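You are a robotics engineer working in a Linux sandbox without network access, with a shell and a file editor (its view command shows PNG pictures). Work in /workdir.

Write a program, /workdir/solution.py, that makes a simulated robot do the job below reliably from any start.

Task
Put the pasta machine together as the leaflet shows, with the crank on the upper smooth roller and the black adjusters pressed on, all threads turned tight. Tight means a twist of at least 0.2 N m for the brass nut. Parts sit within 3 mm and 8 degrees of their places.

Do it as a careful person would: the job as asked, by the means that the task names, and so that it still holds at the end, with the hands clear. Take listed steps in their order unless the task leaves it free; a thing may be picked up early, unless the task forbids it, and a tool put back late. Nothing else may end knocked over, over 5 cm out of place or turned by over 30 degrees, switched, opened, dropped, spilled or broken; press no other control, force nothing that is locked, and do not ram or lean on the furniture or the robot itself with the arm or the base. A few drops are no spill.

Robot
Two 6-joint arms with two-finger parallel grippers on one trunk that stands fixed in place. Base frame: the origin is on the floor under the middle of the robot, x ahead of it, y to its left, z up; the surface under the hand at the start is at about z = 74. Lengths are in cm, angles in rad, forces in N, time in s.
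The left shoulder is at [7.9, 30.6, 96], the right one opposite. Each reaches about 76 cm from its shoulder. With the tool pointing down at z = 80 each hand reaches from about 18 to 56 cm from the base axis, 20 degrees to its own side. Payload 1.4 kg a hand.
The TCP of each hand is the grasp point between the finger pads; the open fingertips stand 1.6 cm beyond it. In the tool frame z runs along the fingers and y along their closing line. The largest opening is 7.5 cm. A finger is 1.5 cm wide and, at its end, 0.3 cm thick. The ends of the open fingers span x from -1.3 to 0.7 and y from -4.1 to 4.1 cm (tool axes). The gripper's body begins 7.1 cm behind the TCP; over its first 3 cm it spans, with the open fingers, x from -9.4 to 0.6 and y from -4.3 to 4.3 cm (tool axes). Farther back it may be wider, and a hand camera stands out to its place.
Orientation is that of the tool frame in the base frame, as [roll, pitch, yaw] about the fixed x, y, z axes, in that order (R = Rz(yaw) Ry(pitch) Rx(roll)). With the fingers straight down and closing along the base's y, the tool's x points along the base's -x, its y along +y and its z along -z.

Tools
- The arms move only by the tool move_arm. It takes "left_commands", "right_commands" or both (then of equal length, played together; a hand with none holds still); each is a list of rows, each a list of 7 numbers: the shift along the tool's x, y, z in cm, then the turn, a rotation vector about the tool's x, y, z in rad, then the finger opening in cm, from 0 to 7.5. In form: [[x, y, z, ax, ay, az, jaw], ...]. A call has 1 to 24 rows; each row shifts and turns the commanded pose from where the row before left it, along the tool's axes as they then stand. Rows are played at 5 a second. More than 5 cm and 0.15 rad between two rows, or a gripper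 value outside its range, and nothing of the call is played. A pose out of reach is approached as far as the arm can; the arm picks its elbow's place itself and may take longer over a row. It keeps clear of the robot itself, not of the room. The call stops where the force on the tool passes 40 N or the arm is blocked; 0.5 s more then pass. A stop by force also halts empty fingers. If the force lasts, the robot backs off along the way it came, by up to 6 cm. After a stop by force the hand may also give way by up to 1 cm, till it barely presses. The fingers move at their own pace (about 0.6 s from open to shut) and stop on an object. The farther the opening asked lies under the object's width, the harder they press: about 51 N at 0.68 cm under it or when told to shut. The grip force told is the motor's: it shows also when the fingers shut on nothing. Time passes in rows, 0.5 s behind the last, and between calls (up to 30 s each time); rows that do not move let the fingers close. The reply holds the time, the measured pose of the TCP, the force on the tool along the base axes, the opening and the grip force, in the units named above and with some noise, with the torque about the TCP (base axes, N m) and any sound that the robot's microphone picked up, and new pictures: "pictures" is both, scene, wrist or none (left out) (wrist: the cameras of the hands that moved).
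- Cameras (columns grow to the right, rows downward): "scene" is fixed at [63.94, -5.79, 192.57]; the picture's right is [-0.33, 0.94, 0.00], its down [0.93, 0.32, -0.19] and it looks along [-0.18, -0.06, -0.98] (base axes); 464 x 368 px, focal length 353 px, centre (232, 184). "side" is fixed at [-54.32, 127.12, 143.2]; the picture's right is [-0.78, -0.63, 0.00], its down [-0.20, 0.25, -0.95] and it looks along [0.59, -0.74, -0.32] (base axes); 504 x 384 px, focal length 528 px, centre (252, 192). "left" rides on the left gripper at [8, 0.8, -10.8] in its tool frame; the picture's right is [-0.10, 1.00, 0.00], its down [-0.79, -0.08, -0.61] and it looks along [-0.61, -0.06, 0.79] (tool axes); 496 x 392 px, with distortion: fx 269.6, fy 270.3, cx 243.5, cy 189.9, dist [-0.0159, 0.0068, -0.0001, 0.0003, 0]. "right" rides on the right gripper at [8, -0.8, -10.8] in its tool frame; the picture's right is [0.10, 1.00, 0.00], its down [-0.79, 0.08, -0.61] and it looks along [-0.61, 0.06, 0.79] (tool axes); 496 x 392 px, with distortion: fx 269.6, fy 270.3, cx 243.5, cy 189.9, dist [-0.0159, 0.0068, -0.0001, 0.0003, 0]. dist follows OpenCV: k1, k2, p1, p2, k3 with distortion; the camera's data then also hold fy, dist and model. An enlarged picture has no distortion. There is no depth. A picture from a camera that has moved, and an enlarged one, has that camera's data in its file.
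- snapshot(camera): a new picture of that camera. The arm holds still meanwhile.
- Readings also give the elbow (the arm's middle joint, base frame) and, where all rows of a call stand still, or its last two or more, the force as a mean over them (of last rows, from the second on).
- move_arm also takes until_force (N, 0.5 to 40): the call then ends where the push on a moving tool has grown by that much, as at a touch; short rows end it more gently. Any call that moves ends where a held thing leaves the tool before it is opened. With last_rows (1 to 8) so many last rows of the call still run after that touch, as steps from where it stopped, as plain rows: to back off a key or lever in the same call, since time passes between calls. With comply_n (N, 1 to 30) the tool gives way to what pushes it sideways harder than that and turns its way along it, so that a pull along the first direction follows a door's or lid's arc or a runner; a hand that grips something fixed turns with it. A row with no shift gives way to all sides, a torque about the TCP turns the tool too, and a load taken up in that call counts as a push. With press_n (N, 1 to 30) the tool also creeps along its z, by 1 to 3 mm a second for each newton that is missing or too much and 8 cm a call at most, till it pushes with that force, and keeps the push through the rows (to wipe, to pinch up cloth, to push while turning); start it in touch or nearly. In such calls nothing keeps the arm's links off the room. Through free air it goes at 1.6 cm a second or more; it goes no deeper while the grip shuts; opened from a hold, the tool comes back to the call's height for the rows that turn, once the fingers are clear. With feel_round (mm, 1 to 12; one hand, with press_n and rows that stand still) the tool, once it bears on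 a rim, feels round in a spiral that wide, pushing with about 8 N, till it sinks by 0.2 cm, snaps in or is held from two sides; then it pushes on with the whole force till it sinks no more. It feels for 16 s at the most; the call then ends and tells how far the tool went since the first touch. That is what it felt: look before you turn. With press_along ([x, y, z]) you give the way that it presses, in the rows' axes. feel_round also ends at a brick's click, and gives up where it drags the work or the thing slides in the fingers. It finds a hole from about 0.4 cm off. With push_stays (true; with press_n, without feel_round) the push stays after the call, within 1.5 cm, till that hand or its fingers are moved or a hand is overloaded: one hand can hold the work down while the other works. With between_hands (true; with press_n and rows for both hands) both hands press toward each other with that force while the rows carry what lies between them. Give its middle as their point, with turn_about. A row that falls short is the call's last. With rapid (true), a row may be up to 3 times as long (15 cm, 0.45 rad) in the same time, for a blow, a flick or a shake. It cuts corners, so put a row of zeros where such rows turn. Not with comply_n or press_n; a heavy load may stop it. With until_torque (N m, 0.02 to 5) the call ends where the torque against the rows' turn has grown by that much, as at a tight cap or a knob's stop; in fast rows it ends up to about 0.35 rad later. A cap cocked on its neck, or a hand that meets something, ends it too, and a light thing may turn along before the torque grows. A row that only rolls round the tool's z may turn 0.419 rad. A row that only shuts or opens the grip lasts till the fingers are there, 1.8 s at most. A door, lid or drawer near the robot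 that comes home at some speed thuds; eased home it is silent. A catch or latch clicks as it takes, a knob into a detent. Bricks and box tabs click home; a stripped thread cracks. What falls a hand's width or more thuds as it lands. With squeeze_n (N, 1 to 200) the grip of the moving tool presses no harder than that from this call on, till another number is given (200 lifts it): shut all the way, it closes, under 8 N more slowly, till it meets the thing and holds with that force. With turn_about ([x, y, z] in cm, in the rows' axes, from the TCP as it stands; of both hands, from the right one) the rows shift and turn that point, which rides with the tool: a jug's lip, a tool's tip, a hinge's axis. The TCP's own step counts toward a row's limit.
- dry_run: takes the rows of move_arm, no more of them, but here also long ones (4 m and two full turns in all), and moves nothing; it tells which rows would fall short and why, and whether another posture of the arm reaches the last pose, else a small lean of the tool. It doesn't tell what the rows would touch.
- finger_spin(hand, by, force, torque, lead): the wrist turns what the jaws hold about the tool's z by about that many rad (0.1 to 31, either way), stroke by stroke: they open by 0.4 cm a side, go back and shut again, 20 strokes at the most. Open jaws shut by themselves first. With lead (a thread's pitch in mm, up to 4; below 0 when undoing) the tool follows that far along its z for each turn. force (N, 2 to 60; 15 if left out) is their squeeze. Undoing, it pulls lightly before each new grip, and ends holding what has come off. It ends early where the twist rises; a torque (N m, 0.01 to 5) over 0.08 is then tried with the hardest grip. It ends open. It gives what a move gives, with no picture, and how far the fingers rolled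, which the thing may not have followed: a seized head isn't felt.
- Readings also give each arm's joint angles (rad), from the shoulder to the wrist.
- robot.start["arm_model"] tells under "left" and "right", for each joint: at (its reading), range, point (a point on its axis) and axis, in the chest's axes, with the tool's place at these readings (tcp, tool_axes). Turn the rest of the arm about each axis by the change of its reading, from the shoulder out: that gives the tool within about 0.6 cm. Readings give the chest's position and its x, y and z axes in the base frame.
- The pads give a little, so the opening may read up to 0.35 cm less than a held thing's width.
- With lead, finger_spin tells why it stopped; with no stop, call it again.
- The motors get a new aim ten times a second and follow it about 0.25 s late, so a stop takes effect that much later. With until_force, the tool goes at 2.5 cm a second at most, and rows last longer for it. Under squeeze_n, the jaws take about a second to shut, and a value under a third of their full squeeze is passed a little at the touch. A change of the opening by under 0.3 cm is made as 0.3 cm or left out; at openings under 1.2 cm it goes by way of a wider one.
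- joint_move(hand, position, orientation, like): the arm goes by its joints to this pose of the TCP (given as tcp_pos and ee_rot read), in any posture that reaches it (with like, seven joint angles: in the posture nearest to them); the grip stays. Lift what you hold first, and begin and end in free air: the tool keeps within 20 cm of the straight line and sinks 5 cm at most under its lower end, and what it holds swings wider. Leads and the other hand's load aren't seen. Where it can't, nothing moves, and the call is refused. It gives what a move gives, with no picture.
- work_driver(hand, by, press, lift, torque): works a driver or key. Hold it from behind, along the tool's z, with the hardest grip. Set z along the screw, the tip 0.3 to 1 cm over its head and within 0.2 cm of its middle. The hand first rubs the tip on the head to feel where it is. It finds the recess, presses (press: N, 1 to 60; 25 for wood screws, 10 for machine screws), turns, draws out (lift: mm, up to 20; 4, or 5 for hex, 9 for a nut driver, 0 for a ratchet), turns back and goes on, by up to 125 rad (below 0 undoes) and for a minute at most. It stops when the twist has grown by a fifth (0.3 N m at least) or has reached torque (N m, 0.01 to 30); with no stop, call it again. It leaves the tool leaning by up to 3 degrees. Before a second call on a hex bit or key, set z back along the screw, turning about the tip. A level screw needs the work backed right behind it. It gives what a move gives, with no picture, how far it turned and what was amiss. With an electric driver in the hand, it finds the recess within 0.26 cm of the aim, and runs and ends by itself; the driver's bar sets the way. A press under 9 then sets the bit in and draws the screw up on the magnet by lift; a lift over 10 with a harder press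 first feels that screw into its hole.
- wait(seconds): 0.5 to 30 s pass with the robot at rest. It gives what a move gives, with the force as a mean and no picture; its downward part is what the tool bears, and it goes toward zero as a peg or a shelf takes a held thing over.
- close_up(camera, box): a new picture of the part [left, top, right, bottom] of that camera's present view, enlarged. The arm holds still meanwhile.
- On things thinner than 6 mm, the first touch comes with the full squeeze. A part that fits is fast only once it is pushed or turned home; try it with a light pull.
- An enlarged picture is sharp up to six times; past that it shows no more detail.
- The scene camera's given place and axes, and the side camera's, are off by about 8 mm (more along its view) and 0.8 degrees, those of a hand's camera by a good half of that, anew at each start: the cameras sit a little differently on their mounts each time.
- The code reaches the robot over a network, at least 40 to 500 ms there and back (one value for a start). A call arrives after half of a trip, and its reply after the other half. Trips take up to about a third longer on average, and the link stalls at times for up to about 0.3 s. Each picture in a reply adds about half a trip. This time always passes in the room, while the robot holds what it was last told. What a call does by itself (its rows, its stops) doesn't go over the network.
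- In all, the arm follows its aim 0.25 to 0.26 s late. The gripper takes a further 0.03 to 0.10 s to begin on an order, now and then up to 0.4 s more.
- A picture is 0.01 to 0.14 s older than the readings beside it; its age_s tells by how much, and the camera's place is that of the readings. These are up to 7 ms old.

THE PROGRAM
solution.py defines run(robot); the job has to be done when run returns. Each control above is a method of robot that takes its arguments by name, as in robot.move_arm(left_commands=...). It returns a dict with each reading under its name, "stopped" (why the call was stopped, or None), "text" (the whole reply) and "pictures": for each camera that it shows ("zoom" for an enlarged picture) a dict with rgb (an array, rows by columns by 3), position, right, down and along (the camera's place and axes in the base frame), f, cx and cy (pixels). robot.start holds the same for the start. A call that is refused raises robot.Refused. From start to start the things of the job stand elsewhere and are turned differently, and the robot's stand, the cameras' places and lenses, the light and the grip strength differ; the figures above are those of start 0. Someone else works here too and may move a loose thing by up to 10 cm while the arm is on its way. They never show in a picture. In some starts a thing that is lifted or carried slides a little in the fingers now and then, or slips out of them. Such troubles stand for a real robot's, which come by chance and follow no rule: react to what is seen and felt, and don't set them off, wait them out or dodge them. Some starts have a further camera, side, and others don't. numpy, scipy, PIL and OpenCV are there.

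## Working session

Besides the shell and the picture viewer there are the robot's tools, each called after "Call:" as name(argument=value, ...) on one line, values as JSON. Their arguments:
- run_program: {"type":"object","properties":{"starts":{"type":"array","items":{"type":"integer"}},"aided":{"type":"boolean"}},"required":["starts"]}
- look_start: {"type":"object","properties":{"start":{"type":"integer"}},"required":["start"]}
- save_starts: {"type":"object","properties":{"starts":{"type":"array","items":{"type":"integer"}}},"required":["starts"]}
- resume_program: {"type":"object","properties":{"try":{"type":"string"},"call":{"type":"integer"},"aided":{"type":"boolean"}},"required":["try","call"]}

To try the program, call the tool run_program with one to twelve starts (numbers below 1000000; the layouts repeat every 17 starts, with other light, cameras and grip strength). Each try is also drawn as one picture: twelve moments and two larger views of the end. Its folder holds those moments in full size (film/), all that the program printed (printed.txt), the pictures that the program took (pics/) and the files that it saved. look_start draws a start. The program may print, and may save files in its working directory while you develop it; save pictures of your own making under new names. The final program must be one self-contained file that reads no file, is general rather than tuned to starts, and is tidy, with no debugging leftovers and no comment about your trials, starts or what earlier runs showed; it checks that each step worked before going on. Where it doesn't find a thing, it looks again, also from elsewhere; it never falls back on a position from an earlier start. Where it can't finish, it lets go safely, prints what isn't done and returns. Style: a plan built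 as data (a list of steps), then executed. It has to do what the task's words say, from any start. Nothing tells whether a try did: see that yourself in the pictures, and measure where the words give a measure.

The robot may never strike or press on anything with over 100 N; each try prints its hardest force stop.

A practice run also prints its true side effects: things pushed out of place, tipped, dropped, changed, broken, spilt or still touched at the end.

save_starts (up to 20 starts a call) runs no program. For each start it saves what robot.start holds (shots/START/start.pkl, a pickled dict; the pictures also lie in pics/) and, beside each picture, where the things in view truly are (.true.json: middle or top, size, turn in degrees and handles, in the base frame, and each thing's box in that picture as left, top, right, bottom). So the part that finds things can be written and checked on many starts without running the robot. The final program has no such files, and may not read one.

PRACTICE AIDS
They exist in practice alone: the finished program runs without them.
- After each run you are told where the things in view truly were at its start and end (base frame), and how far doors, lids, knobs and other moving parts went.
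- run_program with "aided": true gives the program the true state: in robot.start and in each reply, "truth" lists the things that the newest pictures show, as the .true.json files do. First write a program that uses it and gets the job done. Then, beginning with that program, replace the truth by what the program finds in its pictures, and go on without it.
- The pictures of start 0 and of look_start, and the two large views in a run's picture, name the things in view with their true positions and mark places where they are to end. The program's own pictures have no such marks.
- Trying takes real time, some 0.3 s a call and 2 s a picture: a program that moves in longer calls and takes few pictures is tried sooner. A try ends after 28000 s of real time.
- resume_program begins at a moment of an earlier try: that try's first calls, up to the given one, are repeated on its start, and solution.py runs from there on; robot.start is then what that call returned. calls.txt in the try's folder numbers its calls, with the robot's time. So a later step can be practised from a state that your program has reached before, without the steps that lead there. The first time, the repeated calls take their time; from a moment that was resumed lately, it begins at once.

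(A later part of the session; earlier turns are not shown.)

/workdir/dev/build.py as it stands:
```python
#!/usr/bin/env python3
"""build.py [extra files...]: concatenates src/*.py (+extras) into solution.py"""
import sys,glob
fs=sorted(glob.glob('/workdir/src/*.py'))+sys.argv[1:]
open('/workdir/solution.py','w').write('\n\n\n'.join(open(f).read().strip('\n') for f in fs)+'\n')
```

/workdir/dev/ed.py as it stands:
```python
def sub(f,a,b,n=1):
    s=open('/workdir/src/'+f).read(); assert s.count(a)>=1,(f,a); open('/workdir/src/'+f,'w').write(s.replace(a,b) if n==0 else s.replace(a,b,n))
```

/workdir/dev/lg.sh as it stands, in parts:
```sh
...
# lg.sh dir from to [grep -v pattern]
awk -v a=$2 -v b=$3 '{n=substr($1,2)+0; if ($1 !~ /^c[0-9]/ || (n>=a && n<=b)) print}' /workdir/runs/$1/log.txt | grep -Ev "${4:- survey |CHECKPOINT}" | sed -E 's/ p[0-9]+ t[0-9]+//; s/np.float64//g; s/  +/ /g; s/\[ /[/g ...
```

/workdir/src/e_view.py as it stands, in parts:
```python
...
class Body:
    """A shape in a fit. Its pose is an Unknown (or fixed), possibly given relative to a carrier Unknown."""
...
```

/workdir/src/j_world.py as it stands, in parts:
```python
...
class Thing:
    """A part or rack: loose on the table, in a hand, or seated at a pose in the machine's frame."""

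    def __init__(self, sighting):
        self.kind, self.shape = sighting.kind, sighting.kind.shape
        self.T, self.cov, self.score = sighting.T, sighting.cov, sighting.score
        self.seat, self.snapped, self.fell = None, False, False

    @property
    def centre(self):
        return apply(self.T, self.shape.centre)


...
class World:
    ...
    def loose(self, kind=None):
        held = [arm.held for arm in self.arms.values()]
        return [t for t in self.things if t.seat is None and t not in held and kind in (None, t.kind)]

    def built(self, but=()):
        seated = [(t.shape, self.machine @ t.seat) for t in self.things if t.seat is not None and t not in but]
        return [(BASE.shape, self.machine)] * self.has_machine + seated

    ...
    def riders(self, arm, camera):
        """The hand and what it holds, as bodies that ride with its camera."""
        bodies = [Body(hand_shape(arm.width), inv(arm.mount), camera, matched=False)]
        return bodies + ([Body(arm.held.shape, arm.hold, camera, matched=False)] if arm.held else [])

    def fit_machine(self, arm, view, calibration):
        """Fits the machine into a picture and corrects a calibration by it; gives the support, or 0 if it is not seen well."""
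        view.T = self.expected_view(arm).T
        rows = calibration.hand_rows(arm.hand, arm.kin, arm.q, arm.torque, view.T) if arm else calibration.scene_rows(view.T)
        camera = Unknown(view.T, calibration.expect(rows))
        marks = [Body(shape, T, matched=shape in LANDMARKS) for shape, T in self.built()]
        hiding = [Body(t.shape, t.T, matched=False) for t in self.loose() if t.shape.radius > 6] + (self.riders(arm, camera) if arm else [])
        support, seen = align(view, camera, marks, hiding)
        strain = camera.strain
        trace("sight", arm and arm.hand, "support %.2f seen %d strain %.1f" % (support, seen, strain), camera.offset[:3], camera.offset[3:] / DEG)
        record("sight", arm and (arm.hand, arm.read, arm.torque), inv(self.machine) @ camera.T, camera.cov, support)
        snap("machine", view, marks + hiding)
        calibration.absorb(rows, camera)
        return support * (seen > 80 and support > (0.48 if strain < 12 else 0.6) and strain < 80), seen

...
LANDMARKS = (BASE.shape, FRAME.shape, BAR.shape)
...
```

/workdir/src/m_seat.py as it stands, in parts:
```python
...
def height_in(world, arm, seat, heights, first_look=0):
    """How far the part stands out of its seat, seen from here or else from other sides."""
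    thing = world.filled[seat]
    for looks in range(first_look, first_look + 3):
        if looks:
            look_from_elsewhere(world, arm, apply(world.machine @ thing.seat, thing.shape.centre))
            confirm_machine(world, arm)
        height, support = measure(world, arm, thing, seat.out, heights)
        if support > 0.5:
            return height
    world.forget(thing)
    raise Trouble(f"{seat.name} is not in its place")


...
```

```bash
cd /workdir/dev; python3 - <<'E'
from ed import sub
sub('j_world.py','''        self.seat, self.snapped, self.fell = None, False, False
''','''        self.seat, self.proven, self.snapped, self.fell = None, False, False, False
''')
sub('j_world.py','''    """A part or rack: loose on the table, in a hand, or seated at a pose in the machine's frame."""''','''    """A part or rack: loose on the table, in a hand, or seated at a pose in the machine's frame (proven once seen there)."""''')
sub('j_world.py','''        marks = [Body(shape, T, matched=shape in LANDMARKS) for shape, T in self.built()]
        hiding = [Body(t.shape, t.T, matched=False) for t in self.loose() if t.shape.radius > 6] + (self.riders(arm, camera) if arm else [])
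''','''        doubtful = [t for t in self.things if t.seat is not None and not t.proven]
        marks = [Body(shape, T, matched=shape in LANDMARKS) for shape, T in self.built(doubtful)]
        hiding = [Body(t.shape, t.T, matched=False) for t in self.loose() if t.shape.radius > 6]
        hiding += [Body(t.shape, self.machine @ t.seat, matched=False) for t in doubtful] + (self.riders(arm, camera) if arm else [])
''')
sub('m_seat.py','''        if support > 0.5:
            return height
''','''        if support > 0.5:
            thing.proven = height < seat.rest + 0.25
            return height
''')
E
cat ../src/m_thread.py ../src/m_tpress.py
```

```text
# ---------------------------------------------------------------- turning the nuts

PITCH, STROKE = 0.125, 3.3
NUT_GRIP = next(g for g in NUT.grips if g.T[2, 2] < -0.999)


class Screwing:
    """A hand over a nut that sits on its thread; angles count clockwise from above."""

    OPEN, LIGHT, TIGHT = 3.7, 2.1, 0.3

    def __init__(self, world, arm, nut, height):
        self.world, self.arm, self.nut, self.height, self.free = world, arm, nut, height, []
        angles, span = np.arange(0, 4 * math.pi, 0.05), round(STROKE / 0.05) + 1
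        margins = arm.kin.margin(np.array([self.tool(angle) for angle in angles]))
        least = [margins[k:k + span].min() for k in range(len(angles) // 2)]
        self.first, self.margin = angles[np.argmax(least)], max(least)
        self.last = self.first + STROKE

    def tool(self, angle):
        return self.world.machine @ self.nut.seat @ shift(z=self.height) @ turn(EZ, -angle) @ NUT_GRIP.T

    @property
    def angle(self):
        middle = self.first + STROKE / 2
        return middle + wrap(-heading(inv(self.world.machine @ self.nut.seat) @ self.arm.tool @ inv(NUT_GRIP.T)) - middle)

    @property
    def twist(self):
        return self.arm.reply[self.arm.hand + "_moment"][2]

    def swing(self, start, end, **options):
        count = max(2, math.ceil(abs(end - start) / 0.144))
        tools = np.array([self.tool(angle) for angle in np.linspace(start, end, count + 1)[1:]])
        if not self.arm.follow(list(self.arm.kin.solve(tools)[0]), **options):
            raise Trouble("the hand was stopped at a nut")

    def drive(self, start, end):
        self.height = max(0.0, self.height - PITCH * (end - start) / (2 * math.pi))
        self.swing(start, end, free=False, force=(0, 0, -1.5))
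        trace("  drive %.2f h %.2f" % (end, self.height), self.twist, "%.3f" % (self.arm.aim - self.arm.read)[5], self.arm.reply[self.arm.hand + "_wrist_force"], self.arm.reply[self.arm.hand + "_finger_force"], self.arm.width,
              self.world.machine[:3, :3].T @ self.arm.miss(self.tool(end)))

    def regrip(self, angle, opening, look=True):
        """Opens the fingers, turns them back, measures the nut's height and closes them again."""
        arm = self.arm
        if arm.jaw != self.OPEN:
            arm.grip(self.OPEN)
            self.swing(self.angle, angle)
        if look:
            self.world.sight_machine(arm, self.world.close_up(arm, apply(self.world.machine @ self.nut.seat, (0, 0, -2)), 8.0))
            height, support = measure(self.world, arm, self.nut, EZ, [self.height])
            self.height = max(0.0, height) if support > 0.45 else self.height
        if np.linalg.norm(arm.miss(self.tool(angle))) > 0.15:
            arm.reach(self.tool(angle), 0.15, tries=2)
        arm.grip(opening)
        if not 1.6 < arm.width < 2.9:
            raise Trouble("the fingers do not find the nut")

    def run_down(self):
        """Turns the nut with a light grip till it meets the bar; gives the twist that the free nut takes."""
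        for count in range(24):
            self.regrip(self.first, self.LIGHT, count % 3 == 0 or self.height < 0.25)
            angles = np.linspace(self.first, self.last, 2 if self.height > 0.17 else 8)
            for start, end in zip(angles, angles[1:]):
                self.drive(start, end)
                if self.height < 0.1 and self.twist > np.median(self.free or [0.05]) + 0.11:
                    return
                self.free.append(self.twist)
        raise Trouble("a nut does not run down its thread")

    def tighten(self):
        """Runs the nut down and turns it on with the hardest grip; gives the twist that it then takes beyond friction."""
        self.run_down()
        angle, free = self.first + 1.0, np.median(self.free or [0.05])
        self.arm.relax()
        self.regrip(angle, 0.0)
        for _ in range(8):
            self.drive(angle, angle + 0.12)
            angle += 0.12
            if self.twist > free + self.TIGHT:
                break
        trace("tight", self.twist, free)
        return self.twist - free


def tighten(world, seat):
    """Screws a nut that sits on its rod down to the bar and tight."""
    nut = world.filled[seat]
    arms = sorted(world.arms.values(), key=lambda arm: np.linalg.norm(arm.tool[:3, 3] - apply(world.machine, seat.T[:3, 3])) > 10)
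    options = [Screwing(world, arm, nut, seat.rest) for arm in arms]
    screwing = options[0] if options[0].margin > 0.1 else max(options, key=lambda option: option.margin)
    if screwing.margin < 0:
        raise Trouble(f"no hand can turn {seat.name}")
    arm = use(world, screwing.arm)
    travel(world, arm, screwing.tool(screwing.first) @ shift(z=-3.0), Screwing.OPEN, rest=2)
    confirm_machine(world, arm)
    screwing.height = max(0.0, height_in(world, arm, seat, (seat.rest, 0.0, *seat.gates)))
    if gap(arm.tool, screwing.tool(screwing.first))[0] > 5:
        travel(world, arm, screwing.tool(screwing.first) @ shift(z=-3.0), rest=2)
    arm.reach(screwing.tool(screwing.first), 0.15, tries=2)
    twist = screwing.tighten()
    let_go(world, arm, Screwing.OPEN)
    world.calibration.loosen(0.3, 1.5)
    confirm_machine(world, arm)
    if height_in(world, arm, seat, (0.0, seat.rest)) > 0.25 or twist < 0.24:
        raise Trouble(f"{seat.name} is not tight")
# ---------------------------------------------------------------- pressing push fits home

TIP = np.array([0, 0, 1.6])


def press(arm, tool, way, point, forces):
    """Pushes harder step by step at a pose in touch, till something snaps home; tells whether it did."""
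    for force in forces:
        if "snap" in arm.heard or not arm.glide(tool, free=False, force=force * way, point=point, rest=2):
            break
        trace("  press", force, arm.reply[arm.hand + "_wrist_force"], arm.miss(tool, point))
    return "snap" in arm.heard


def pushing_pose(world, arms, point, way):
    """The arm and the tool pose with which shut fingertips push on a point with least give in the joints."""
    square = Rotation.align_vectors([way], [EZ])[0].as_matrix()
    leans = [np.eye(3)] + [rot(rot(EZ * a * DEG) @ EX * lean * DEG) for lean in (14, 28, 42) for a in range(0, 360, 30)]
    tools = np.array([pose(point, square @ lean @ rot(EZ * a * DEG)) @ shift(*-TIP) for lean in leans for a in range(0, 360, 20)])
    solids, options = world.obstacles(), []
    for arm in arms:
        q, margin, _ = arm.kin.solve(tools)
        margin = np.minimum(margin, arm.kin.margin(tools - pose(STAND_OFF * way) + np.eye(4)))
        chosen = np.flatnonzero(margin > 0.08)
        if len(chosen):
            room = np.minimum(*(clearance(world, arm, tools[chosen] - pose(back * way) + np.eye(4), 0.0, solids) for back in (1.2, STAND_OFF)))
            for k in chosen[room > 0.7]:
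                give = arm.torque_for(q[k], 20 * way, TIP) / STIFFNESS
                pressed = q[k] + 1.5 * give
                free = min(margin[k], (pressed - arm.kin.limits[:, 0]).min(), (arm.kin.limits[:, 1] - pressed).min(), pressed[2] - 0.5)
                if free > 0.03:
                    options.append((30 * np.linalg.norm(give) + 0.35 / free + 3 * (1 - tools[k, :3, 2] @ way), k, arm.hand, give))
    if not options:
        raise Trouble("no hand can get behind the part to push it")
    _, k, hand, give = min(options)
    trace("push pose", hand, tools[k][:3, :3].round(2).tolist(), "give", give, "q", world.arms[hand].kin.solve(tools[k])[0][0])
    return world.arms[hand], tools[k]


def push_in(world, seat, depth, forces):
    """Pushes a seated part along its way in with shut fingertips, this far out from its seat; gives the arm."""
    point, way = seat.T[:3, 3] + depth * seat.out, -seat.out
    arm, tool = pushing_pose(world, world.arms.values(), apply(world.machine, point), world.machine[:3, :3] @ way)
    own = inv(world.machine) @ tool
    travel(world, use(world, arm), world.machine @ moved(own, -STAND_OFF * way), 0.0, rest=2)
    confirm_machine(world, arm)
    arm.reach(world.machine @ moved(own, -0.8 * way), 0.15, TIP)
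    tool, way, arm.heard = world.machine @ moved(own, 0.2 * way), world.machine[:3, :3] @ way, ""
    arm.glide(tool, 0.4, free=False)
    world.filled[seat].snapped = press(arm, tool, way, TIP, forces)
    arm.relax()
    arm.glide(moved(arm.tool, -STAND_OFF * way), 1.2, free=False)
    world.calibration.loosen(0.3, 1.0)
    return arm


def press_home(world, seat):
    """Presses an adjuster on till it snaps."""
    if not world.filled[seat].snapped:
        arm = push_in(world, seat, 3.4, (8, 16, 22, 26, 30, 34, 38))
        if height_in(world, arm, seat, (0.0, *seat.gates)) > 0.25 or not world.filled[seat].snapped:
            raise Trouble(f"{seat.name} does not snap home")


def settle_crank(world, seat):
    """Looks whether the crank has stayed home while it swung down, and else pushes it on."""
    arm = nearest_arm(world, seat)
    for _ in range(3):
        height = height_in(world, arm, seat, (0.0, 0.6, 1.2))
        if height < 0.15:
            return
        arm = push_in(world, seat, 3.2 + max(0.0, height - 0.5), (4, 8))
    raise Trouble(f"{seat.name} does not stay on its axle")
```

```bash
cd /workdir; python3 dev/build.py dev/trace.py; python3 -c "import ast;ast.parse(open('solution.py').read())"; wc solution.py
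```

```text
  3146  19791 162849 solution.py
```

Call:
run_program(starts=[58,59,60,61,62,63])

```text
start 58: the program ran to its end; ended at 1864 s after 966 calls; force stops 0; side effects: none; picture: runs/043_start58/film.png
truly, at the start (base frame, cm): machine base middle [51.4, -0.6, 80.6], turned -91.0 degrees; smooth roller middle [39.2, 27.6, 76.6], turned -85.0 degrees; ribbed roller middle [62.8, 29.9, 75.3], turned 67.0 degrees; smooth roller middle [52.1, 28.7, 76.6], turned -85.0 degrees; ribbed roller middle [32.7, 27.1, 76.6], turned -85.0 degrees; slide block middle [37.8, 13.6, 75.0], turned 168.0 degrees; slide block middle [62.1, -13.2, 75.0], turned 137.0 degrees; side frame middle [54.7, -26.5, 79.9], turned -85.0 degrees; top bar middle [36.3, -29.3, 76.3], turned -102.0 degrees; slide block middle [63.1, -19.2, 75.0], turned -84.0 degrees; slide block middle [65.8, 7.1, 75.0], turned 147.0 degrees; side frame middle [55.3, -33.5, 79.9], turned -85.0 degrees; top bar middle [28.9, -38.3, 75.1], turned 24.0 degrees; gear guard middle [68.4, -0.7, 79.4], turned 59.0 degrees; crank handle middle [36.4, 1.4, 75.0], turned -84.0 degrees; brass nut middle [36.5, -12.7, 74.9], turned 16.0 degrees
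truly, at the end (base frame, cm): machine base middle [44.2, -0.3, 80.6], turned -86.0 degrees; smooth roller middle [47.9, -2.3, 82.1], turned -85.0 degrees; ribbed roller middle [41.0, -2.9, 79.5], turned -86.0 degrees; smooth roller middle [48.0, -2.3, 79.5], turned -86.0 degrees; ribbed roller middle [40.9, -3.0, 82.1], turned -86.0 degrees; slide block middle [48.5, -10.1, 83.6], turned 95.0 degrees; slide block middle [40.2, 5.8, 83.6], turned 95.0 degrees; side frame middle [45.0, -10.4, 80.3], turned -85.0 degrees; top bar middle [43.7, 6.1, 85.8], turned -85.0 degrees; slide block middle [47.2, 6.4, 83.6], turned -86.0 degrees; slide block middle [41.6, -10.7, 83.6], turned 95.0 degrees; side frame middle [43.8, 6.1, 80.3], turned 94.0 degrees; top bar middle [45.0, -10.4, 85.8], turned -85.0 degrees; gear guard middle [43.5, 9.1, 80.6], turned -86.0 degrees; crank handle middle [48.7, -14.8, 79.2], turned -85.0 degrees; brass nut middle [43.7, 6.1, 86.9], turned 75.0 degrees
fit the crank: the crank is not where it was
the pasta machine is put together

start 59: the program ran to its end; ended at 924 s after 509 calls; force stops 0; side effects: none; picture: runs/043_start59/film.png
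truly, at the start (base frame, cm): machine base middle [45.5, 7.8, 80.6], turned -90.0 degrees; smooth roller middle [34.8, 37.3, 76.6], turned -90.0 degrees; ribbed roller middle [41.3, 37.3, 76.6], turned -90.0 degrees; smooth roller middle [54.6, 39.8, 75.3], turned 100.0 degrees; ribbed roller middle [28.3, 37.3, 76.6], turned -90.0 degrees; slide block middle [29.7, -1.3, 75.0], turned 21.0 degrees; slide block middle [24.1, 24.8, 75.0], turned 1.0 degrees; side frame middle [57.2, -17.9, 79.9], turned -77.0 degrees; top bar middle [31.1, -12.8, 76.3], turned -89.0 degrees; slide block middle [54.1, 23.0, 75.0], turned 11.0 degrees; slide block middle [45.3, -10.7, 75.0], turned 152.0 degrees; side frame middle [58.8, -24.7, 79.9], turned -77.0 degrees; top bar middle [31.1, -18.8, 76.3], turned -89.0 degrees; gear guard middle [60.7, 6.8, 79.4], turned 23.0 degrees; crank handle middle [28.1, 14.2, 75.0], turned -86.0 degrees; brass nut middle [37.9, -28.2, 74.9], turned 164.0 degrees
truly, at the end (base frame, cm): machine base middle [41.7, 6.1, 80.6], turned -95.0 degrees; smooth roller middle [34.8, 37.3, 76.6], turned -90.0 degrees; ribbed roller middle [41.3, 37.3, 76.6], turned -90.0 degrees; smooth roller middle [54.6, 39.8, 75.3], turned 100.0 degrees; ribbed roller middle [28.3, 37.3, 76.6], turned -90.0 degrees; slide block middle [29.7, -1.3, 75.0], turned 21.0 degrees; slide block middle [24.1, 24.8, 75.0], turned 1.0 degrees; side frame middle [34.6, 19.1, 76.2], turned -68.0 degrees; top bar middle [31.1, -12.8, 76.3], turned -89.0 degrees; slide block middle [54.1, 23.0, 75.0], turned 11.0 degrees; slide block middle [45.3, -10.7, 75.0], turned 152.0 degrees; side frame middle [42.3, 12.6, 80.3], turned 85.0 degrees; top bar middle [31.1, -18.8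, 76.3], turned -89.0 degrees; gear guard middle [60.7, 6.8, 79.4], turned 23.0 degrees; crank handle middle [28.1, 14.2, 75.0], turned -86.0 degrees; brass nut middle [37.9, -28.2, 74.9], turned 164.0 degrees
fit the side frame at the guard end: the side frame is not where it was
fit the side frame at the crank end: no hand can get at the side frame
fit the side frame at the crank end: no hand can get at the side frame
fit the side frame at the crank end: no hand can get at the side frame
fit the side frame at the crank end: no hand can get at the side frame
fit the side frame at the crank end: no hand can get at the side frame
fit the side frame at the crank end: no hand can get at the side frame
fit the side frame at the crank end: no hand can get at the side frame
fit the side frame at the crank end: no hand can get at the side frame
not done: fit the side frame at the crank end; fit the lower smooth roller; fit the lower ribbed roller; fit t

start 60: the program ran to its end; ended at 1461 s after 813 calls; force stops 0; side effects: none; picture: runs/043_start60/film.png
truly, at the start (base frame, cm): machine base middle [51.3, 11.0, 80.6], turned -91.0 degrees; smooth roller middle [39.2, 40.0, 76.6], turned -91.0 degrees; ribbed roller middle [45.7, 39.8, 76.6], turned -91.0 degrees; smooth roller middle [52.2, 39.7, 76.6], turned -91.0 degrees; ribbed roller middle [32.7, 40.1, 76.6], turned -91.0 degrees; slide block middle [72.0, 31.9, 75.0], turned -72.0 degrees; slide block middle [38.4, 17.1, 75.0], turned 123.0 degrees; side frame middle [64.9, -19.5, 79.9], turned -119.0 degrees; top bar middle [39.8, -24.9, 76.3], turned 100.0 degrees; slide block middle [33.7, 16.2, 75.0], turned 27.0 degrees; slide block middle [46.1, -9.4, 75.0], turned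 -63.0 degrees; side frame middle [61.5, -25.6, 79.9], turned -119.0 degrees; top bar middle [61.1, -10.1, 75.1], turned 92.0 degrees; gear guard middle [64.0, 2.9, 79.4], turned -165.0 degrees; crank handle middle [36.6, 2.4, 75.0], turned -110.0 degrees; brass nut middle [55.4, -39.5, 74.9], turned 56.0 degrees
truly, at the end (base frame, cm): 
the side frame at the crank end has left the fingers
fit the side frame at the crank end: the side frame slipped out of the fingers
the front slide block at the crank end has left the fingers
fit the front slide block at the crank end: the slide block slipped out of the fingers
fit the front slide block at the crank end: no slide block is in sight
fit the front slide block at the crank end: no slide block is in sight
fit the front slide block at the crank end: no slide block is in sight
fit the front slide block at the crank end: no slide block is in sight
fit the front slide block at the crank end: no slide block is in sight
fit the front slide block at the crank end: no slide block is in sight
fit the front slide block at the crank end: no slide block is in sight
not done: fit the front slide block at the crank end; fit the top bar at the guard end; fit the top bar at the

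start 61: the program ran to its end; ended at 2154 s after 1163 calls; force stops 0; side effects: none; picture: runs/043_start61/film.png
truly, at the start (base frame, cm): machine base middle [49.6, 11.0, 80.6], turned -88.0 degrees; smooth roller middle [61.0, 26.9, 75.3], turned -88.0 degrees; ribbed roller middle [46.0, 38.1, 76.6], turned -107.0 degrees; smooth roller middle [52.2, 36.3, 76.6], turned -107.0 degrees; ribbed roller middle [33.5, 41.8, 76.6], turned -107.0 degrees; slide block middle [34.6, 14.0, 75.0], turned -141.0 degrees; slide block middle [36.7, 21.4, 75.0], turned 138.0 degrees; side frame middle [55.6, -21.8, 79.9], turned -101.0 degrees; top bar middle [67.0, -7.2, 75.1], turned -33.0 degrees; slide block middle [61.5, 3.0, 75.0], turned -168.0 degrees; slide block middle [36.5, 7.9, 75.0], turned -103.0 degrees; side frame middle [54.2, -28.7, 79.9], turned -101.0 degrees; top bar middle [37.8, -22.2, 76.3], turned -93.0 degrees; gear guard middle [66.2, 35.0, 79.4], turned -4.0 degrees; crank handle middle [35.0, -1.2, 75.0], turned -96.0 degrees; brass nut middle [43.2, -32.5, 74.9], turned -143.0 degrees
truly, at the end (base frame, cm): machine base middle [44.0, 4.9, 80.6], turned -71.0 degrees; smooth roller middle [48.1, 4.0, 82.1], turned -71.0 degrees; ribbed roller middle [41.4, 1.6, 82.1], turned -71.0 degrees; smooth roller middle [48.0, 3.9, 79.5], turned -71.0 degrees; ribbed roller middle [41.4, 1.5, 79.5], turned -71.0 degrees; slide block middle [38.5, 9.9, 83.6], turned -70.0 degrees; slide block middle [45.2, 12.2, 83.6], turned 110.0 degrees; side frame middle [47.3, -4.7, 80.3], turned -71.0 degrees; top bar middle [41.9, 11.1, 85.8], turned -70.0 degrees; slide block middle [44.0, -5.8, 83.6], turned -71.0 degrees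; slide block middle [50.6, -3.4, 83.6], turned -71.0 degrees; side frame middle [41.9, 11.1, 80.3], turned -70.0 degrees; top bar middle [47.3, -4.7, 85.8], turned -71.0 degrees; gear guard middle [66.2, 35.0, 79.4], turned -4.0 degrees; crank handle middle [39.5, -42.0, 75.0], turned 89.0 degrees; brass nut middle [41.8, 11.0, 86.9], turned -84.0 degrees
the lower ribbed roller has left the fingers
fit the lower ribbed roller: the ribbed roller slipped out of the fingers
fit the top bar at the guard end: the top bar at the guard end does not go in
fit the top bar at the guard end: the top bar at the guard end does not go in
tighten the brass nut at the guard end: the fingers do not find the nut
tighten the brass nut at the crank end: no hand can turn the brass nut at the crank end
tighten the brass nut at the crank end: no hand can turn the brass nut at the crank end
tighten the brass nut at the crank end: no hand can turn the brass nut at the crank end
tighten the brass nut at the crank end: no hand can turn the brass nut at the crank end
tighten the brass nut at the crank end: no hand can turn the brass nut at the crank end
tighten the brass nut at the crank end: no hand can turn the brass nut at the crank end
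tighten the brass nut at the crank end: no hand can turn the brass nut at the crank end
tighten the brass nut at the crank end: no hand can turn the brass nut at the crank end
not done: tighten the brass nut at the crank end; fit the gear guard; fit the adjuster at the guard end; press

start 62: the program ran to its end; ended at 2473 s after 1539 calls; force stops 0; side effects: none; picture: runs/043_start62/film.png
truly, at the start (base frame, cm): machine base middle [49.9, -2.4, 80.6], turned 91.0 degrees; smooth roller middle [40.6, 27.3, 76.6], turned -89.0 degrees; ribbed roller middle [47.1, 27.4, 76.6], turned -89.0 degrees; smooth roller middle [60.7, 29.3, 75.5], turned 149.0 degrees; ribbed roller middle [34.1, 27.1, 76.6], turned -89.0 degrees; slide block middle [32.6, 2.2, 75.0], turned -62.0 degrees; slide block middle [46.8, -21.2, 75.0], turned 93.0 degrees; side frame middle [54.5, -28.7, 79.9], turned -91.0 degrees; top bar middle [41.8, -27.6, 75.8], turned 172.0 degrees; slide block middle [29.4, 27.7, 75.0], turned 158.0 degrees; slide block middle [39.1, 11.2, 75.0], turned 131.0 degrees; side frame middle [54.4, -35.7, 79.9], turned -91.0 degrees; top bar middle [51.6, -44.9, 75.1], turned 141.0 degrees; gear guard middle [65.8, 14.6, 79.4], turned 135.0 degrees; crank handle middle [35.4, -10.1, 75.0], turned -70.0 degrees; brass nut middle [65.4, -10.0, 74.9], turned -94.0 degrees
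truly, at the end (base frame, cm): machine base middle [44.3, -1.8, 80.6], turned 90.0 degrees; smooth roller middle [56.4, 46.0, 75.3], turned 0.0 degrees; ribbed roller middle [56.5, 41.5, 75.3], turned 0.0 degrees; smooth roller middle [32.8, -10.3, 75.3], turned 90.0 degrees; ribbed roller middle [59.2, -47.7, 75.3], turned -151.0 degrees; slide block middle [38.8, 40.1, 75.0], turned 0.0 degrees; slide block middle [46.8, -21.2, 75.0], turned 93.0 degrees; side frame middle [45.6, 13.1, 76.0], turned -95.0 degrees; top bar middle [41.8, -27.6, 75.8], turned 172.0 degrees; slide block middle [60.1, 31.2, 75.0], turned 90.0 degrees; slide block middle [42.2, 44.6, 75.0], turned 30.0 degrees; side frame middle [44.4, -8.4, 80.3], turned -90.0 degrees; top bar middle [51.6, -44.9, 75.1], turned 141.0 degrees; gear guard middle [37.2, 47.7, 79.4], turned 151.0 degrees; crank handle middle [40.9, -43.2, 75.0], turned -150.0 degrees; brass nut middle [65.4, -10.0, 74.9], turned -94.0 degrees
bring the base within reach: the crank is not where it was
fit the side frame at the crank end: the fingers missed the side frame
fit the side frame at the crank end: the side frame is not where it was
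fit the side frame at the crank end: no grip works for the side frame
fit the side frame at the crank end: no grip works for the side frame
fit the side frame at the crank end: no grip works for the side frame
fit the side frame at the crank end: no grip works for the side frame
fit the side frame at the crank end: no grip works for the side frame
fit the side frame at the crank end: no grip works for the side frame
not done: fit the side frame at the crank end; fit the lower smooth roller; fit the lower ribbed roller; fit t

start 63: the program ran to its end; ended at 214 s after 131 calls; force stops 0; side effects: none; picture: runs/043_start63/film.png
truly, at the start (base frame, cm): machine base middle [62.1, 6.4, 80.6], turned 72.0 degrees; smooth roller middle [46.5, 42.7, 76.6], turned -85.0 degrees; ribbed roller middle [53.0, 43.3, 76.6], turned -85.0 degrees; smooth roller middle [59.4, 43.8, 76.6], turned -85.0 degrees; ribbed roller middle [40.0, 42.2, 76.6], turned -85.0 degrees; slide block middle [34.4, 40.8, 75.0], turned 123.0 degrees; slide block middle [39.6, -0.9, 75.0], turned 174.0 degrees; side frame middle [58.4, -14.6, 79.9], turned -81.0 degrees; top bar middle [62.5, -16.9, 75.9], turned 98.0 degrees; slide block middle [34.6, 45.7, 75.0], turned 154.0 degrees; slide block middle [55.6, 23.7, 75.0], turned -176.0 degrees; side frame middle [59.5, -21.5, 79.9], turned -81.0 degrees; top bar middle [40.0, -15.9, 76.3], turned -61.0 degrees; gear guard middle [73.7, 34.7, 79.4], turned -73.0 degrees; crank handle middle [40.5, 8.1, 75.0], turned -122.0 degrees; brass nut middle [47.2, 21.7, 74.9], turned 149.0 degrees
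truly, at the end (base frame, cm): machine base middle [62.1, 6.4, 80.6], turned 72.0 degrees; smooth roller middle [46.5, 42.7, 76.6], turned -85.0 degrees; ribbed roller middle [53.0, 43.3, 76.6], turned -85.0 degrees; smooth roller middle [59.4, 43.8, 76.6], turned -85.0 degrees; ribbed roller middle [40.0, 42.2, 76.6], turned -85.0 degrees; slide block middle [34.4, 40.8, 75.0], turned 123.0 degrees; slide block middle [39.6, -0.9, 75.0], turned 174.0 degrees; side frame middle [58.4, -14.6, 79.9], turned -81.0 degrees; top bar middle [62.5, -16.9, 75.9], turned 98.0 degrees; slide block middle [34.6, 45.7, 75.0], turned 154.0 degrees; slide block middle [55.6, 23.7, 75.0], turned -176.0 degrees; side frame middle [59.5, -21.5, 79.9], turned -81.0 degrees; top bar middle [40.0, -15.9, 76.3], turned -61.0 degrees; gear guard middle [73.7, 34.7, 79.4], turned -73.0 degrees; crank handle middle [40.5, 8.1, 75.0], turned -122.0 degrees; brass nut middle [47.2, 21.7, 74.9], turned 149.0 degrees
bring the base within reach: the top bar is not where it was
CRASH
```

```bash
cd /workdir/runs; tail -32 043_start63/log.txt | cut -c1-220; echo ------; grep -nE "TROUBLE|LOST|TEXT|STEP" 043_start59/log.txt | cut -c1-200 | head -12
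```

```text
  File "solution.py", line 2193, in blocker_of
    return next((t for t in group if is_open(t, ())), None)
  File "solution.py", line 2193, in <genexpr>
    return next((t for t in group if is_open(t, ())), None)
                                     ~~~~~~~^^^^^^^
  File "solution.py", line 2189, in <lambda>
    is_open = lambda t, gone: Station(world, t, t.T).is_open(world.obstacles([t, *gone]))
                              ~~~~~~~~~~~~~~~~~~~~~~~~~~~~~~^^^^^^^^^^^^^^^^^^^^^^^^^^^^^
  File "solution.py", line 2080, in is_open
    if self.confirm(solids, self.best.argmin()):
       ~~~~~~~~~~~~^^^^^^^^^^^^^^^^^^^^^^^^^^^^
  File "solution.py", line 2074, in confirm
    self.check(solids, open_ones[order[:40]].tolist())
    ~~~~~~~~~~^^^^^^^^^^^^^^^^^^^^^^^^^^^^^^^^^^^^^^^^
  File "solution.py", line 2053, in check
    room = clearance(self.world, arm, tools, opening, solids)
  File "solution.py", line 1801, in clearance
    centres, radii = arm.balls(tools, opening)
                     ~~~~~~~~~^^^^^^^^^^^^^^^^
  File "solution.py", line 1339, in balls
    elbow, wrist, centre = np.moveaxis(self.kin.solve(tools)[2], 1, 0)
                                       ~~~~~~~~~~~~~~^^^^^^^
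  File "solution.py", line 115, in solve
    roll = -np.arcsin(np.clip(M1[:, 2], -1, 1))
                      ~~~~~~~^^^^^^^^^^^^^^^^^
    return _wrapfunc(a, 'clip', a_min, a_max, out=out, **kwargs)
    return bound(*args, **kwds)
RecursionError: maximum recursion depth exceeded

c131 p93 t214 END real 936 cpu 624 rss 235
------
1:c0 p0 t0 STEP find the parts
16:c14 p10 t9 STEP learn the errors of the arms
31:c42 p22 t99 STEP bring the base within reach
57:c83 p38 t187 STEP gather the far parts
59:c83 p38 t187 STEP fit the side frame at the guard end
68:c102 p42 t235 TROUBLE the side frame is not where it was 
108:c139 p72 t278 STEP fit the side frame at the guard end
137:c181 p80 t380 STEP fit the side frame at the crank end
138:c181 p80 t380 TROUBLE no hand can get at the side frame 
178:c218 p110 t421 STEP fit the side frame at the crank end
179:c218 p110 t421 TROUBLE no hand can get at the side frame 
226:c266 p144 t506 STEP fit the side frame at the crank end
```

```bash
cd /workdir/runs; grep -v "^  \|rivals" 043_start63/log.txt | sed -n '2,14p;28,200p' | cut -c1-190 | sed 's/np.float64//g' | grep -v "sight" | head -60; echo -----; sed -n 59,68p 043_start59/log.txt | cut -c1-200| sed 's/np.float64//g';  sed -n 70,71p 043_start59/log.txt | cut -c1-200
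```

```text
c17 p13 t8 survey gear guard [([72.9, 34.4, 79.4], -73, (0.76))]
c17 p13 t8 survey side frame [([58.4, -21.7, 79.7], 99, (0.85)), ([57.3, -14.7, 79.8], 99, (0.84))]
c17 p13 t8 survey ribbed roller [([52.4, 43.3, 76.2], -86, (0.64)), ([39.4, 42.3, 76.1], -85, (0.63))]
c17 p13 t8 survey smooth roller [([45.9, 42.8, 75.9], -85, (0.79)), ([58.8, 43.8, 76.1], -85, (0.7))]
c17 p13 t8 survey top bar [([38.8, -15.7, 75.5], 119, (0.89)), ([40.3, 8.9, 80.6], -33, (0.45))]
c17 p13 t8 survey crank [([39.6, 8.2, 75.0], -123, (0.66))]
c17 p13 t8 survey slide block [([38.6, -0.8, 75.0], 174, (0.83)), ([33.9, 45.8, 75.0], 150, (0.81)), ([33.8, 40.9, 75.0], 123, (0.75)), ([54.8, 23.6, 75.0], 8, 
c17 p13 t8 survey brass nut [([46.4, 21.7, 75.0], 0, (0.86)), ([43.7, -4.3, 75.0], 0, (0.8))]
c17 p13 t8 survey adjuster [([39.5, -23.1, 75.2], -93, (0.75)), ([49.2, -32.1, 75.2], 140, (0.73))]
c17 p13 t8 survey roller rack [([49.0, 43.6, 75.5], 94, (0.73))]
c17 p13 t8 survey frame rack [([58.1, -18.3, 74.8], 9, (0.62))]
c17 p13 t8 survey bar rack [([42.2, -13.2, 74.6], 86, (0.8))]
c47 p39 t44 survey gear guard [([72.9, 34.4, 79.4], -73, (0.77))]
c47 p39 t44 survey side frame [([57.3, -14.8, 79.8], 99, (0.84)), ([58.4, -21.8, 79.7], 99, (0.83))]
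c47 p39 t44 survey ribbed roller [([52.4, 43.2, 76.2], -86, (0.62)), ([39.3, 42.3, 76.1], -85, (0.58))]
c47 p39 t44 survey smooth roller [([45.9, 42.8, 76.0], -85, (0.79)), ([58.8, 43.7, 76.2], -85, (0.69))]
c47 p39 t44 survey top bar [([38.8, -15.7, 75.5], 119, (0.86)), ([40.3, 8.8, 80.6], -33, (0.44))]
c47 p39 t44 survey crank [([39.6, 8.2, 75.0], -122, (0.66))]
c47 p39 t44 survey slide block [([38.6, -0.8, 75.0], 173, (0.82)), ([33.9, 45.7, 75.0], 150, (0.81)), ([33.8, 40.9, 75.0], 122, (0.75)), ([54.8, 23.6, 75.0], 8,
c47 p39 t44 survey brass nut [([46.4, 21.7, 75.0], 0, (0.85)), ([43.7, -4.3, 75.0], 0, (0.77))]
c47 p39 t44 survey adjuster [([49.2, -32.1, 75.2], 139, (0.79)), ([39.5, -23.1, 75.2], -93, (0.75))]
c47 p39 t44 survey roller rack [([49.0, 43.6, 75.5], 94, (0.71))]
c47 p39 t44 survey frame rack [([57.9, -18.9, 74.8], 99, (0.7))]
c47 p39 t44 survey bar rack [([42.3, -13.2, 74.6], 86, (0.79))]
c47 p39 t44 CHECKPOINT 1 real 100 cpu 36
c47 p39 t44 STEP learn the errors of the arms
c76 p51 t124 CHECKPOINT 2 real 165 cpu 41
c76 p51 t124 STEP bring the base within reach
c76 p51 t124 berth [41.    7.5  73.95] 78.0
c78 p52 t132 thing top bar score 0.61 [-6.99 -9.82  0.02] turn 97.6 [34.01 -2.05 80.53]
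c78 p52 t132 pick right top bar off 11.28 97.6 room 2.04 margin -0.20
c81 p53 t141 thing top bar score 0.28 [ 1.63  1.71 -5.16] turn 95.7 [35.65 -0.34 75.36]
c81 p53 t141 TROUBLE the top bar is not where it was 
c98 p66 t155 survey gear guard [([74.0, 32.7, 79.3], -74, (0.76))]
c98 p66 t155 survey side frame [([58.5, -23.1, 79.6], 98, (0.83)), ([57.5, -16.1, 79.7], 98, (0.82))]
c98 p66 t155 survey ribbed roller [([40.7, 41.2, 76.1], -87, (0.65)), ([53.6, 41.9, 76.0], -86, (0.55))]
c98 p66 t155 survey smooth roller [([47.2, 41.6, 75.9], -87, (0.8)), ([60.2, 42.3, 76.0], -86, (0.72))]
c98 p66 t155 survey top bar [([39.1, -16.8, 75.4], 118, (0.86)), ([40.4, 8.2, 80.5], -27, (0.46))]
c98 p66 t155 survey crank [([40.3, 7.2, 74.9], -123, (0.68))]
c98 p66 t155 survey slide block [([39.1, -1.8, 74.9], 173, (0.82)), ([35.3, 44.8, 74.9], 150, (0.81)), ([35.1, 39.9, 74.9], 121, (0.76)), ([55.8, 22.3, 74.9], 6
c98 p66 t155 survey brass nut [([47.3, 20.5, 74.9], 0, (0.86)), ([44.1, -5.4, 74.9], 0, (0.76))]
c98 p66 t155 survey adjuster [([39.6, -24.1, 75.1], -94, (0.77)), ([49.2, -33.4, 75.1], 138, (0.76))]
c98 p66 t155 survey roller rack [([50.3, 42.2, 75.4], 93, (0.71))]
c98 p66 t155 survey frame rack [([58.3, -19.7, 74.7], 8, (0.64))]
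c98 p66 t155 survey bar rack [([42.5, -14.3, 74.5], 85, (0.79))]
c113 p79 t174 survey gear guard [([74.0, 32.7, 79.3], -74, (0.76))]
c113 p79 t174 survey side frame [([57.5, -16.1, 79.7], 98, (0.83)), ([58.5, -23.1, 79.6], 98, (0.83))]
c113 p79 t174 survey ribbed roller [([40.7, 41.2, 76.1], -87, (0.64)), ([53.5, 41.9, 76.0], -85, (0.56))]
c113 p79 t174 survey smooth roller [([47.2, 41.6, 75.9], -86, (0.8)), ([60.4, 42.4, 76.0], -85, (0.55))]
c113 p79 t174 survey top bar [([39.1, -16.7, 75.4], 118, (0.86)), ([40.6, 8.6, 80.5], 155, (0.46))]
c113 p79 t174 survey crank [([40.3, 7.2, 74.9], -123, (0.71))]
c113 p79 t174 survey slide block [([39.1, -1.8, 74.9], 173, (0.82)), ([35.3, 44.8, 74.9], 150, (0.8)), ([55.8, 22.3, 74.9], 0, (0.77)), ([35.1, 39.9, 74.9], 121
c113 p79 t174 survey brass nut [([47.3, 20.5, 74.9], 0, (0.86)), ([44.1, -5.4, 74.9], 0, (0.8))]
c113 p79 t174 survey adjuster [([39.6, -24.1, 75.1], -94, (0.74)), ([49.2, -33.3, 75.1], 138, (0.69))]
c113 p79 t174 survey roller rack [([50.3, 42.2, 75.4], 93, (0.71))]
c113 p79 t174 survey frame rack [([58.3, -19.7, 74.7], 8, (0.6))]
c113 p79 t174 survey bar rack [([42.5, -14.3, 74.5], 85, (0.79))]
c128 p92 t191 survey gear guard [([74.0, 32.7, 79.3], -74, (0.77))]
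c128 p92 t191 survey side frame [([58.5, -23.1, 79.6], 98, (0.83)), ([57.5, -16.1, 79.7], 98, (0.83))]
c128 p92 t191 survey ribbed roller [([40.7, 41.2, 76.0], -87, (0.65)), ([53.6, 41.9, 76.0], -85, (0.55))]
-----
c83 p38 t187 STEP fit the side frame at the guard end
c86 p39 t198 rivals [((0.82), (0.81), 0.0, 0)]
c86 p39 t198 thing side frame score 0.88 [ 0.2  -0.29 -0.35] turn 0.4 [ 56.75 -19.29  79.33]
c86 p39 t198 pick right side frame off 0.51 0.4 room 2.41 margin 1.25
c91 p40 t207 held side frame support 0.87 seen 176 [0.17 0.12 0.03] [-0.43  0.84 -0.72] width 1.38
c94 p41 t217 held side frame support 0.86 seen 182 [-0.01  0.02  0.01] [-0.09 -0.33 -0.02] width 1.38
c96 p41 t222 put side frame [-0.12 -0.13 -0.07]
c102 p42 t235 rivals [((0.16), (0.48), 0.0, 0), ((0.15), (0.46), 0.0, 0), ((0.19), (0.51), 0.0, 0), ((0.22), (0.64), np.
c102 p42 t235 thing side frame score 0.20 [0.1  0.21 0.1 ] turn 3.4 [33.49 21.11 79.19]
c102 p42 t235 TROUBLE the side frame is not where it was 
c115 p52 t245 survey gear guard [([60.5, 5.6, 79.3], 22, np.float64(0.9))]
c115 p52 t245 survey side frame [([58.0, -25.9, 79.6], 102, np.float64(0.88)), ([34.8, 18.5, 74.7], -20, np.float64(0.68))]
```

View /workdir/runs/043_start63/film.png

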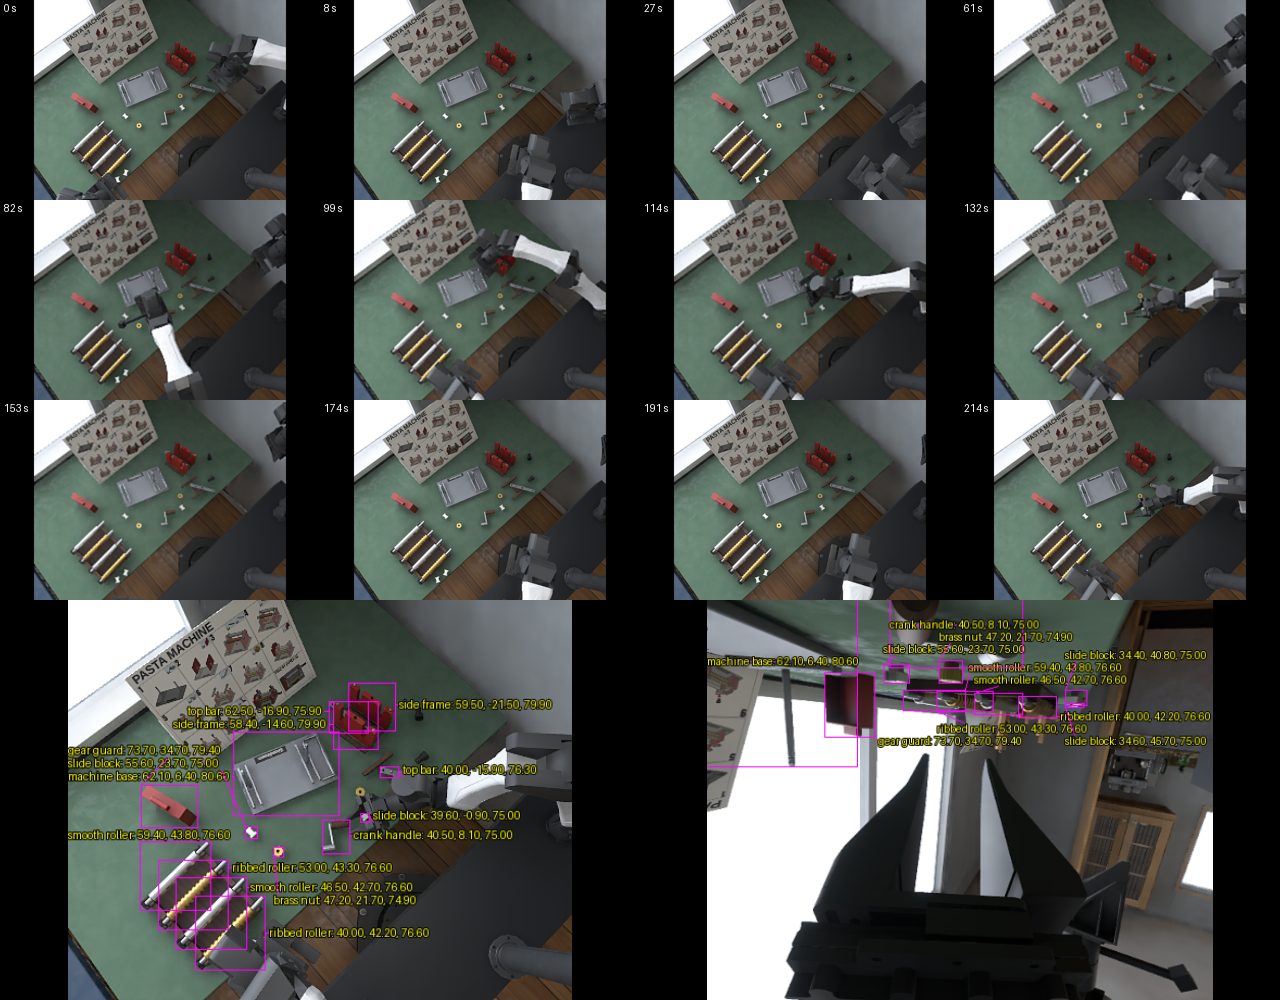

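```bash
cd /workdir/runs; grep -nE "TROUBLE|LOST|TEXT|STEP|put |pick " 043_start62/log.txt | cut -c1-150 | sed -n 1,50p; ls 043_start59/ov | sed -n '/^008[4-9]/,/^0103/p' | grep jpg; ls 043_start59/film | head -20
```

```text
1:c0 p0 t0 STEP find the parts
16:c16 p12 t10 STEP learn the errors of the arms
31:c46 p24 t100 STEP bring the base within reach
35:c49 p25 t108 TROUBLE the crank is not where it was 
49:c65 p38 t118 STEP bring the base within reach
53:c68 p39 t139 pick right crank off 0.23 0.5 room 0.42 margin 0.81
56:c77 p41 t159 put crank [-0.32  0.21 -0.12]
59:c83 p42 t174 pick left slide block off 0.16 1.6 room 0.79 margin 0.88
62:c94 p44 t194 put slide block [ 0.   -0.15 -0.12]
113:c171 p89 t307 STEP gather the far parts
115:c171 p89 t307 STEP fit the side frame at the guard end
118:c173 p90 t315 pick right side frame off 0.39 0.9 room 2.95 margin 0.56
137:c195 p94 t355 STEP fit the side frame at the crank end
140:c197 p95 t360 pick right side frame off 0.38 0.8 room 2.95 margin 1.10
143:c208 p97 t383 put side frame [-0.15  0.12  0.16]
146:c214 p98 t396 pick left side frame off 0.57 0.6 room 0.88 margin 1.12
147:c223 p98 t412 TROUBLE the fingers missed the side frame 
187:c269 p137 t453 STEP fit the side frame at the crank end
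190:c272 p138 t474 TROUBLE the side frame is not where it was 
236:c329 p181 t560 STEP fit the side frame at the crank end
239:c332 p182 t570 pick left ribbed roller off 0.47 1.1 room 1.08 margin 0.51
242:c343 p184 t590 put ribbed roller [-0.36 -0.14 -0.15]
245:c348 p185 t601 pick left smooth roller off 0.49 0.4 room 0.88 margin 0.51
248:c357 p187 t619 put smooth roller [-0.37 -0.03 -0.3 ]
251:c364 p188 t635 pick right ribbed roller off 1.50 1.8 room 1.00 margin 0.52
254:c366 p189 t638 pick right ribbed roller off 0.31 0.4 room 1.32 margin 0.67
255:c370 p189 t648 TEXT ['stopped in row 9 (right hand): the arm was blocked; the commanded pose is now the measured one'] None
259:c377 p191 t666 put ribbed roller [-0.12 -0.01 -0.04]
262:c384 p192 t684 pick left slide block off 0.18 0.5 room 0.91 margin 0.85
265:c395 p194 t704 put slide block [-0.01  0.   -0.08]
268:c400 p195 t714 pick left gear guard off 0.50 0.3 room 2.95 margin 0.65
271:c409 p197 t733 put gear guard [0.11 0.04 0.04]
274:c414 p198 t742 pick left smooth roller off 0.72 1.5 room 0.34 margin 0.79
277:c426 p200 t766 put smooth roller [ 0.18 -0.11  0.19]
280:c432 p201 t780 pick left slide block off 0.31 3.9 room 0.74 margin 0.49
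283:c441 p203 t796 put slide block [-0.03 -0.04 -0.25]
286:c446 p204 t804 pick left slide block off 0.14 0.6 room 0.56 margin 1.05
289:c456 p206 t820 put slide block [ 0.27 -0.01 -0.15]
292:c461 p207 t828 pick left slide block off 0.13 0.3 room 0.55 margin 1.03
295:c470 p209 t842 put slide block [ 0.19 -0.05 -0.16]
298:c475 p210 t850 pick left slide block off 0.11 0.4 room 0.53 margin 1.04
301:c485 p212 t865 put slide block [ 0.05  0.26 -0.14]
302:c488 p212 t870 TROUBLE no grip works for the side frame 
348:c546 p255 t956 STEP fit the side frame at the crank end
351:c549 p256 t964 pick left slide block off 0.34 1.7 room 0.49 margin 1.05
354:c558 p258 t979 put slide block [ 0.21 -0.04 -0.23]
357:c563 p259 t986 pick left slide block off 0.14 0.8 room 0.50 margin 1.03
360:c573 p261 t1002 put slide block [ 0.13  0.17 -0.26]
363:c578 p262 t1010 pick left slide block off 0.11 0.3 room 0.51 margin 1.04
366:c588 p264 t1026 put slide block [-0.07 -0.01 -0.21]
0086_side_frame.jpg
0091_held.jpg
0094_held.jpg
0102_side_frame.jpg
0115_machine.jpg
0127_machine.jpg
0139_machine.jpg
0142_side_frame.jpg
0149_held.jpg
0151_held.jpg
0159_side_frame.jpg
0164_held.jpg
0166_held.jpg
0166_machine.jpg
0169_held.jpg
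0169_machine.jpg
0181_measure.jpg
0194_machine.jpg
0206_machine.jpg
0218_machine.jpg
0231_machine.jpg
0243_machine.jpg
0255_machine.jpg
0258_machine.jpg
0261_machine.jpg
0264_machine.jpg
0266_machine.jpg
0279_machine.jpg
0291_machine.jpg
0303_machine.jpg
0306_machine.jpg
0309_machine.jpg
0312_machine.jpg
0315_machine.jpg
0329_machine.jpg
0341_machine.jpg
0353_machine.jpg
0356_machine.jpg
0359_machine.jpg
0362_machine.jpg
0364_machine.jpg
0377_machine.jpg
0389_machine.jpg
0401_machine.jpg
0404_machine.jpg
0406_machine.jpg
0409_machine.jpg
0411_machine.jpg
0425_machine.jpg
0437_machine.jpg
0449_machine.jpg
0452_machine.jpg
0454_machine.jpg
0457_machine.jpg
0459_machine.jpg
0473_machine.jpg
0485_machine.jpg
0497_machine.jpg
0500_machine.jpg
0502_machine.jpg
0505_machine.jpg
0507_machine.jpg
00_0s.png
01_58s.png
02_104s.png
03_170s.png
04_262s.png
05_385s.png
06_468s.png
07_601s.png
08_685s.png
09_772s.png
10_852s.png
11_924s.png
```

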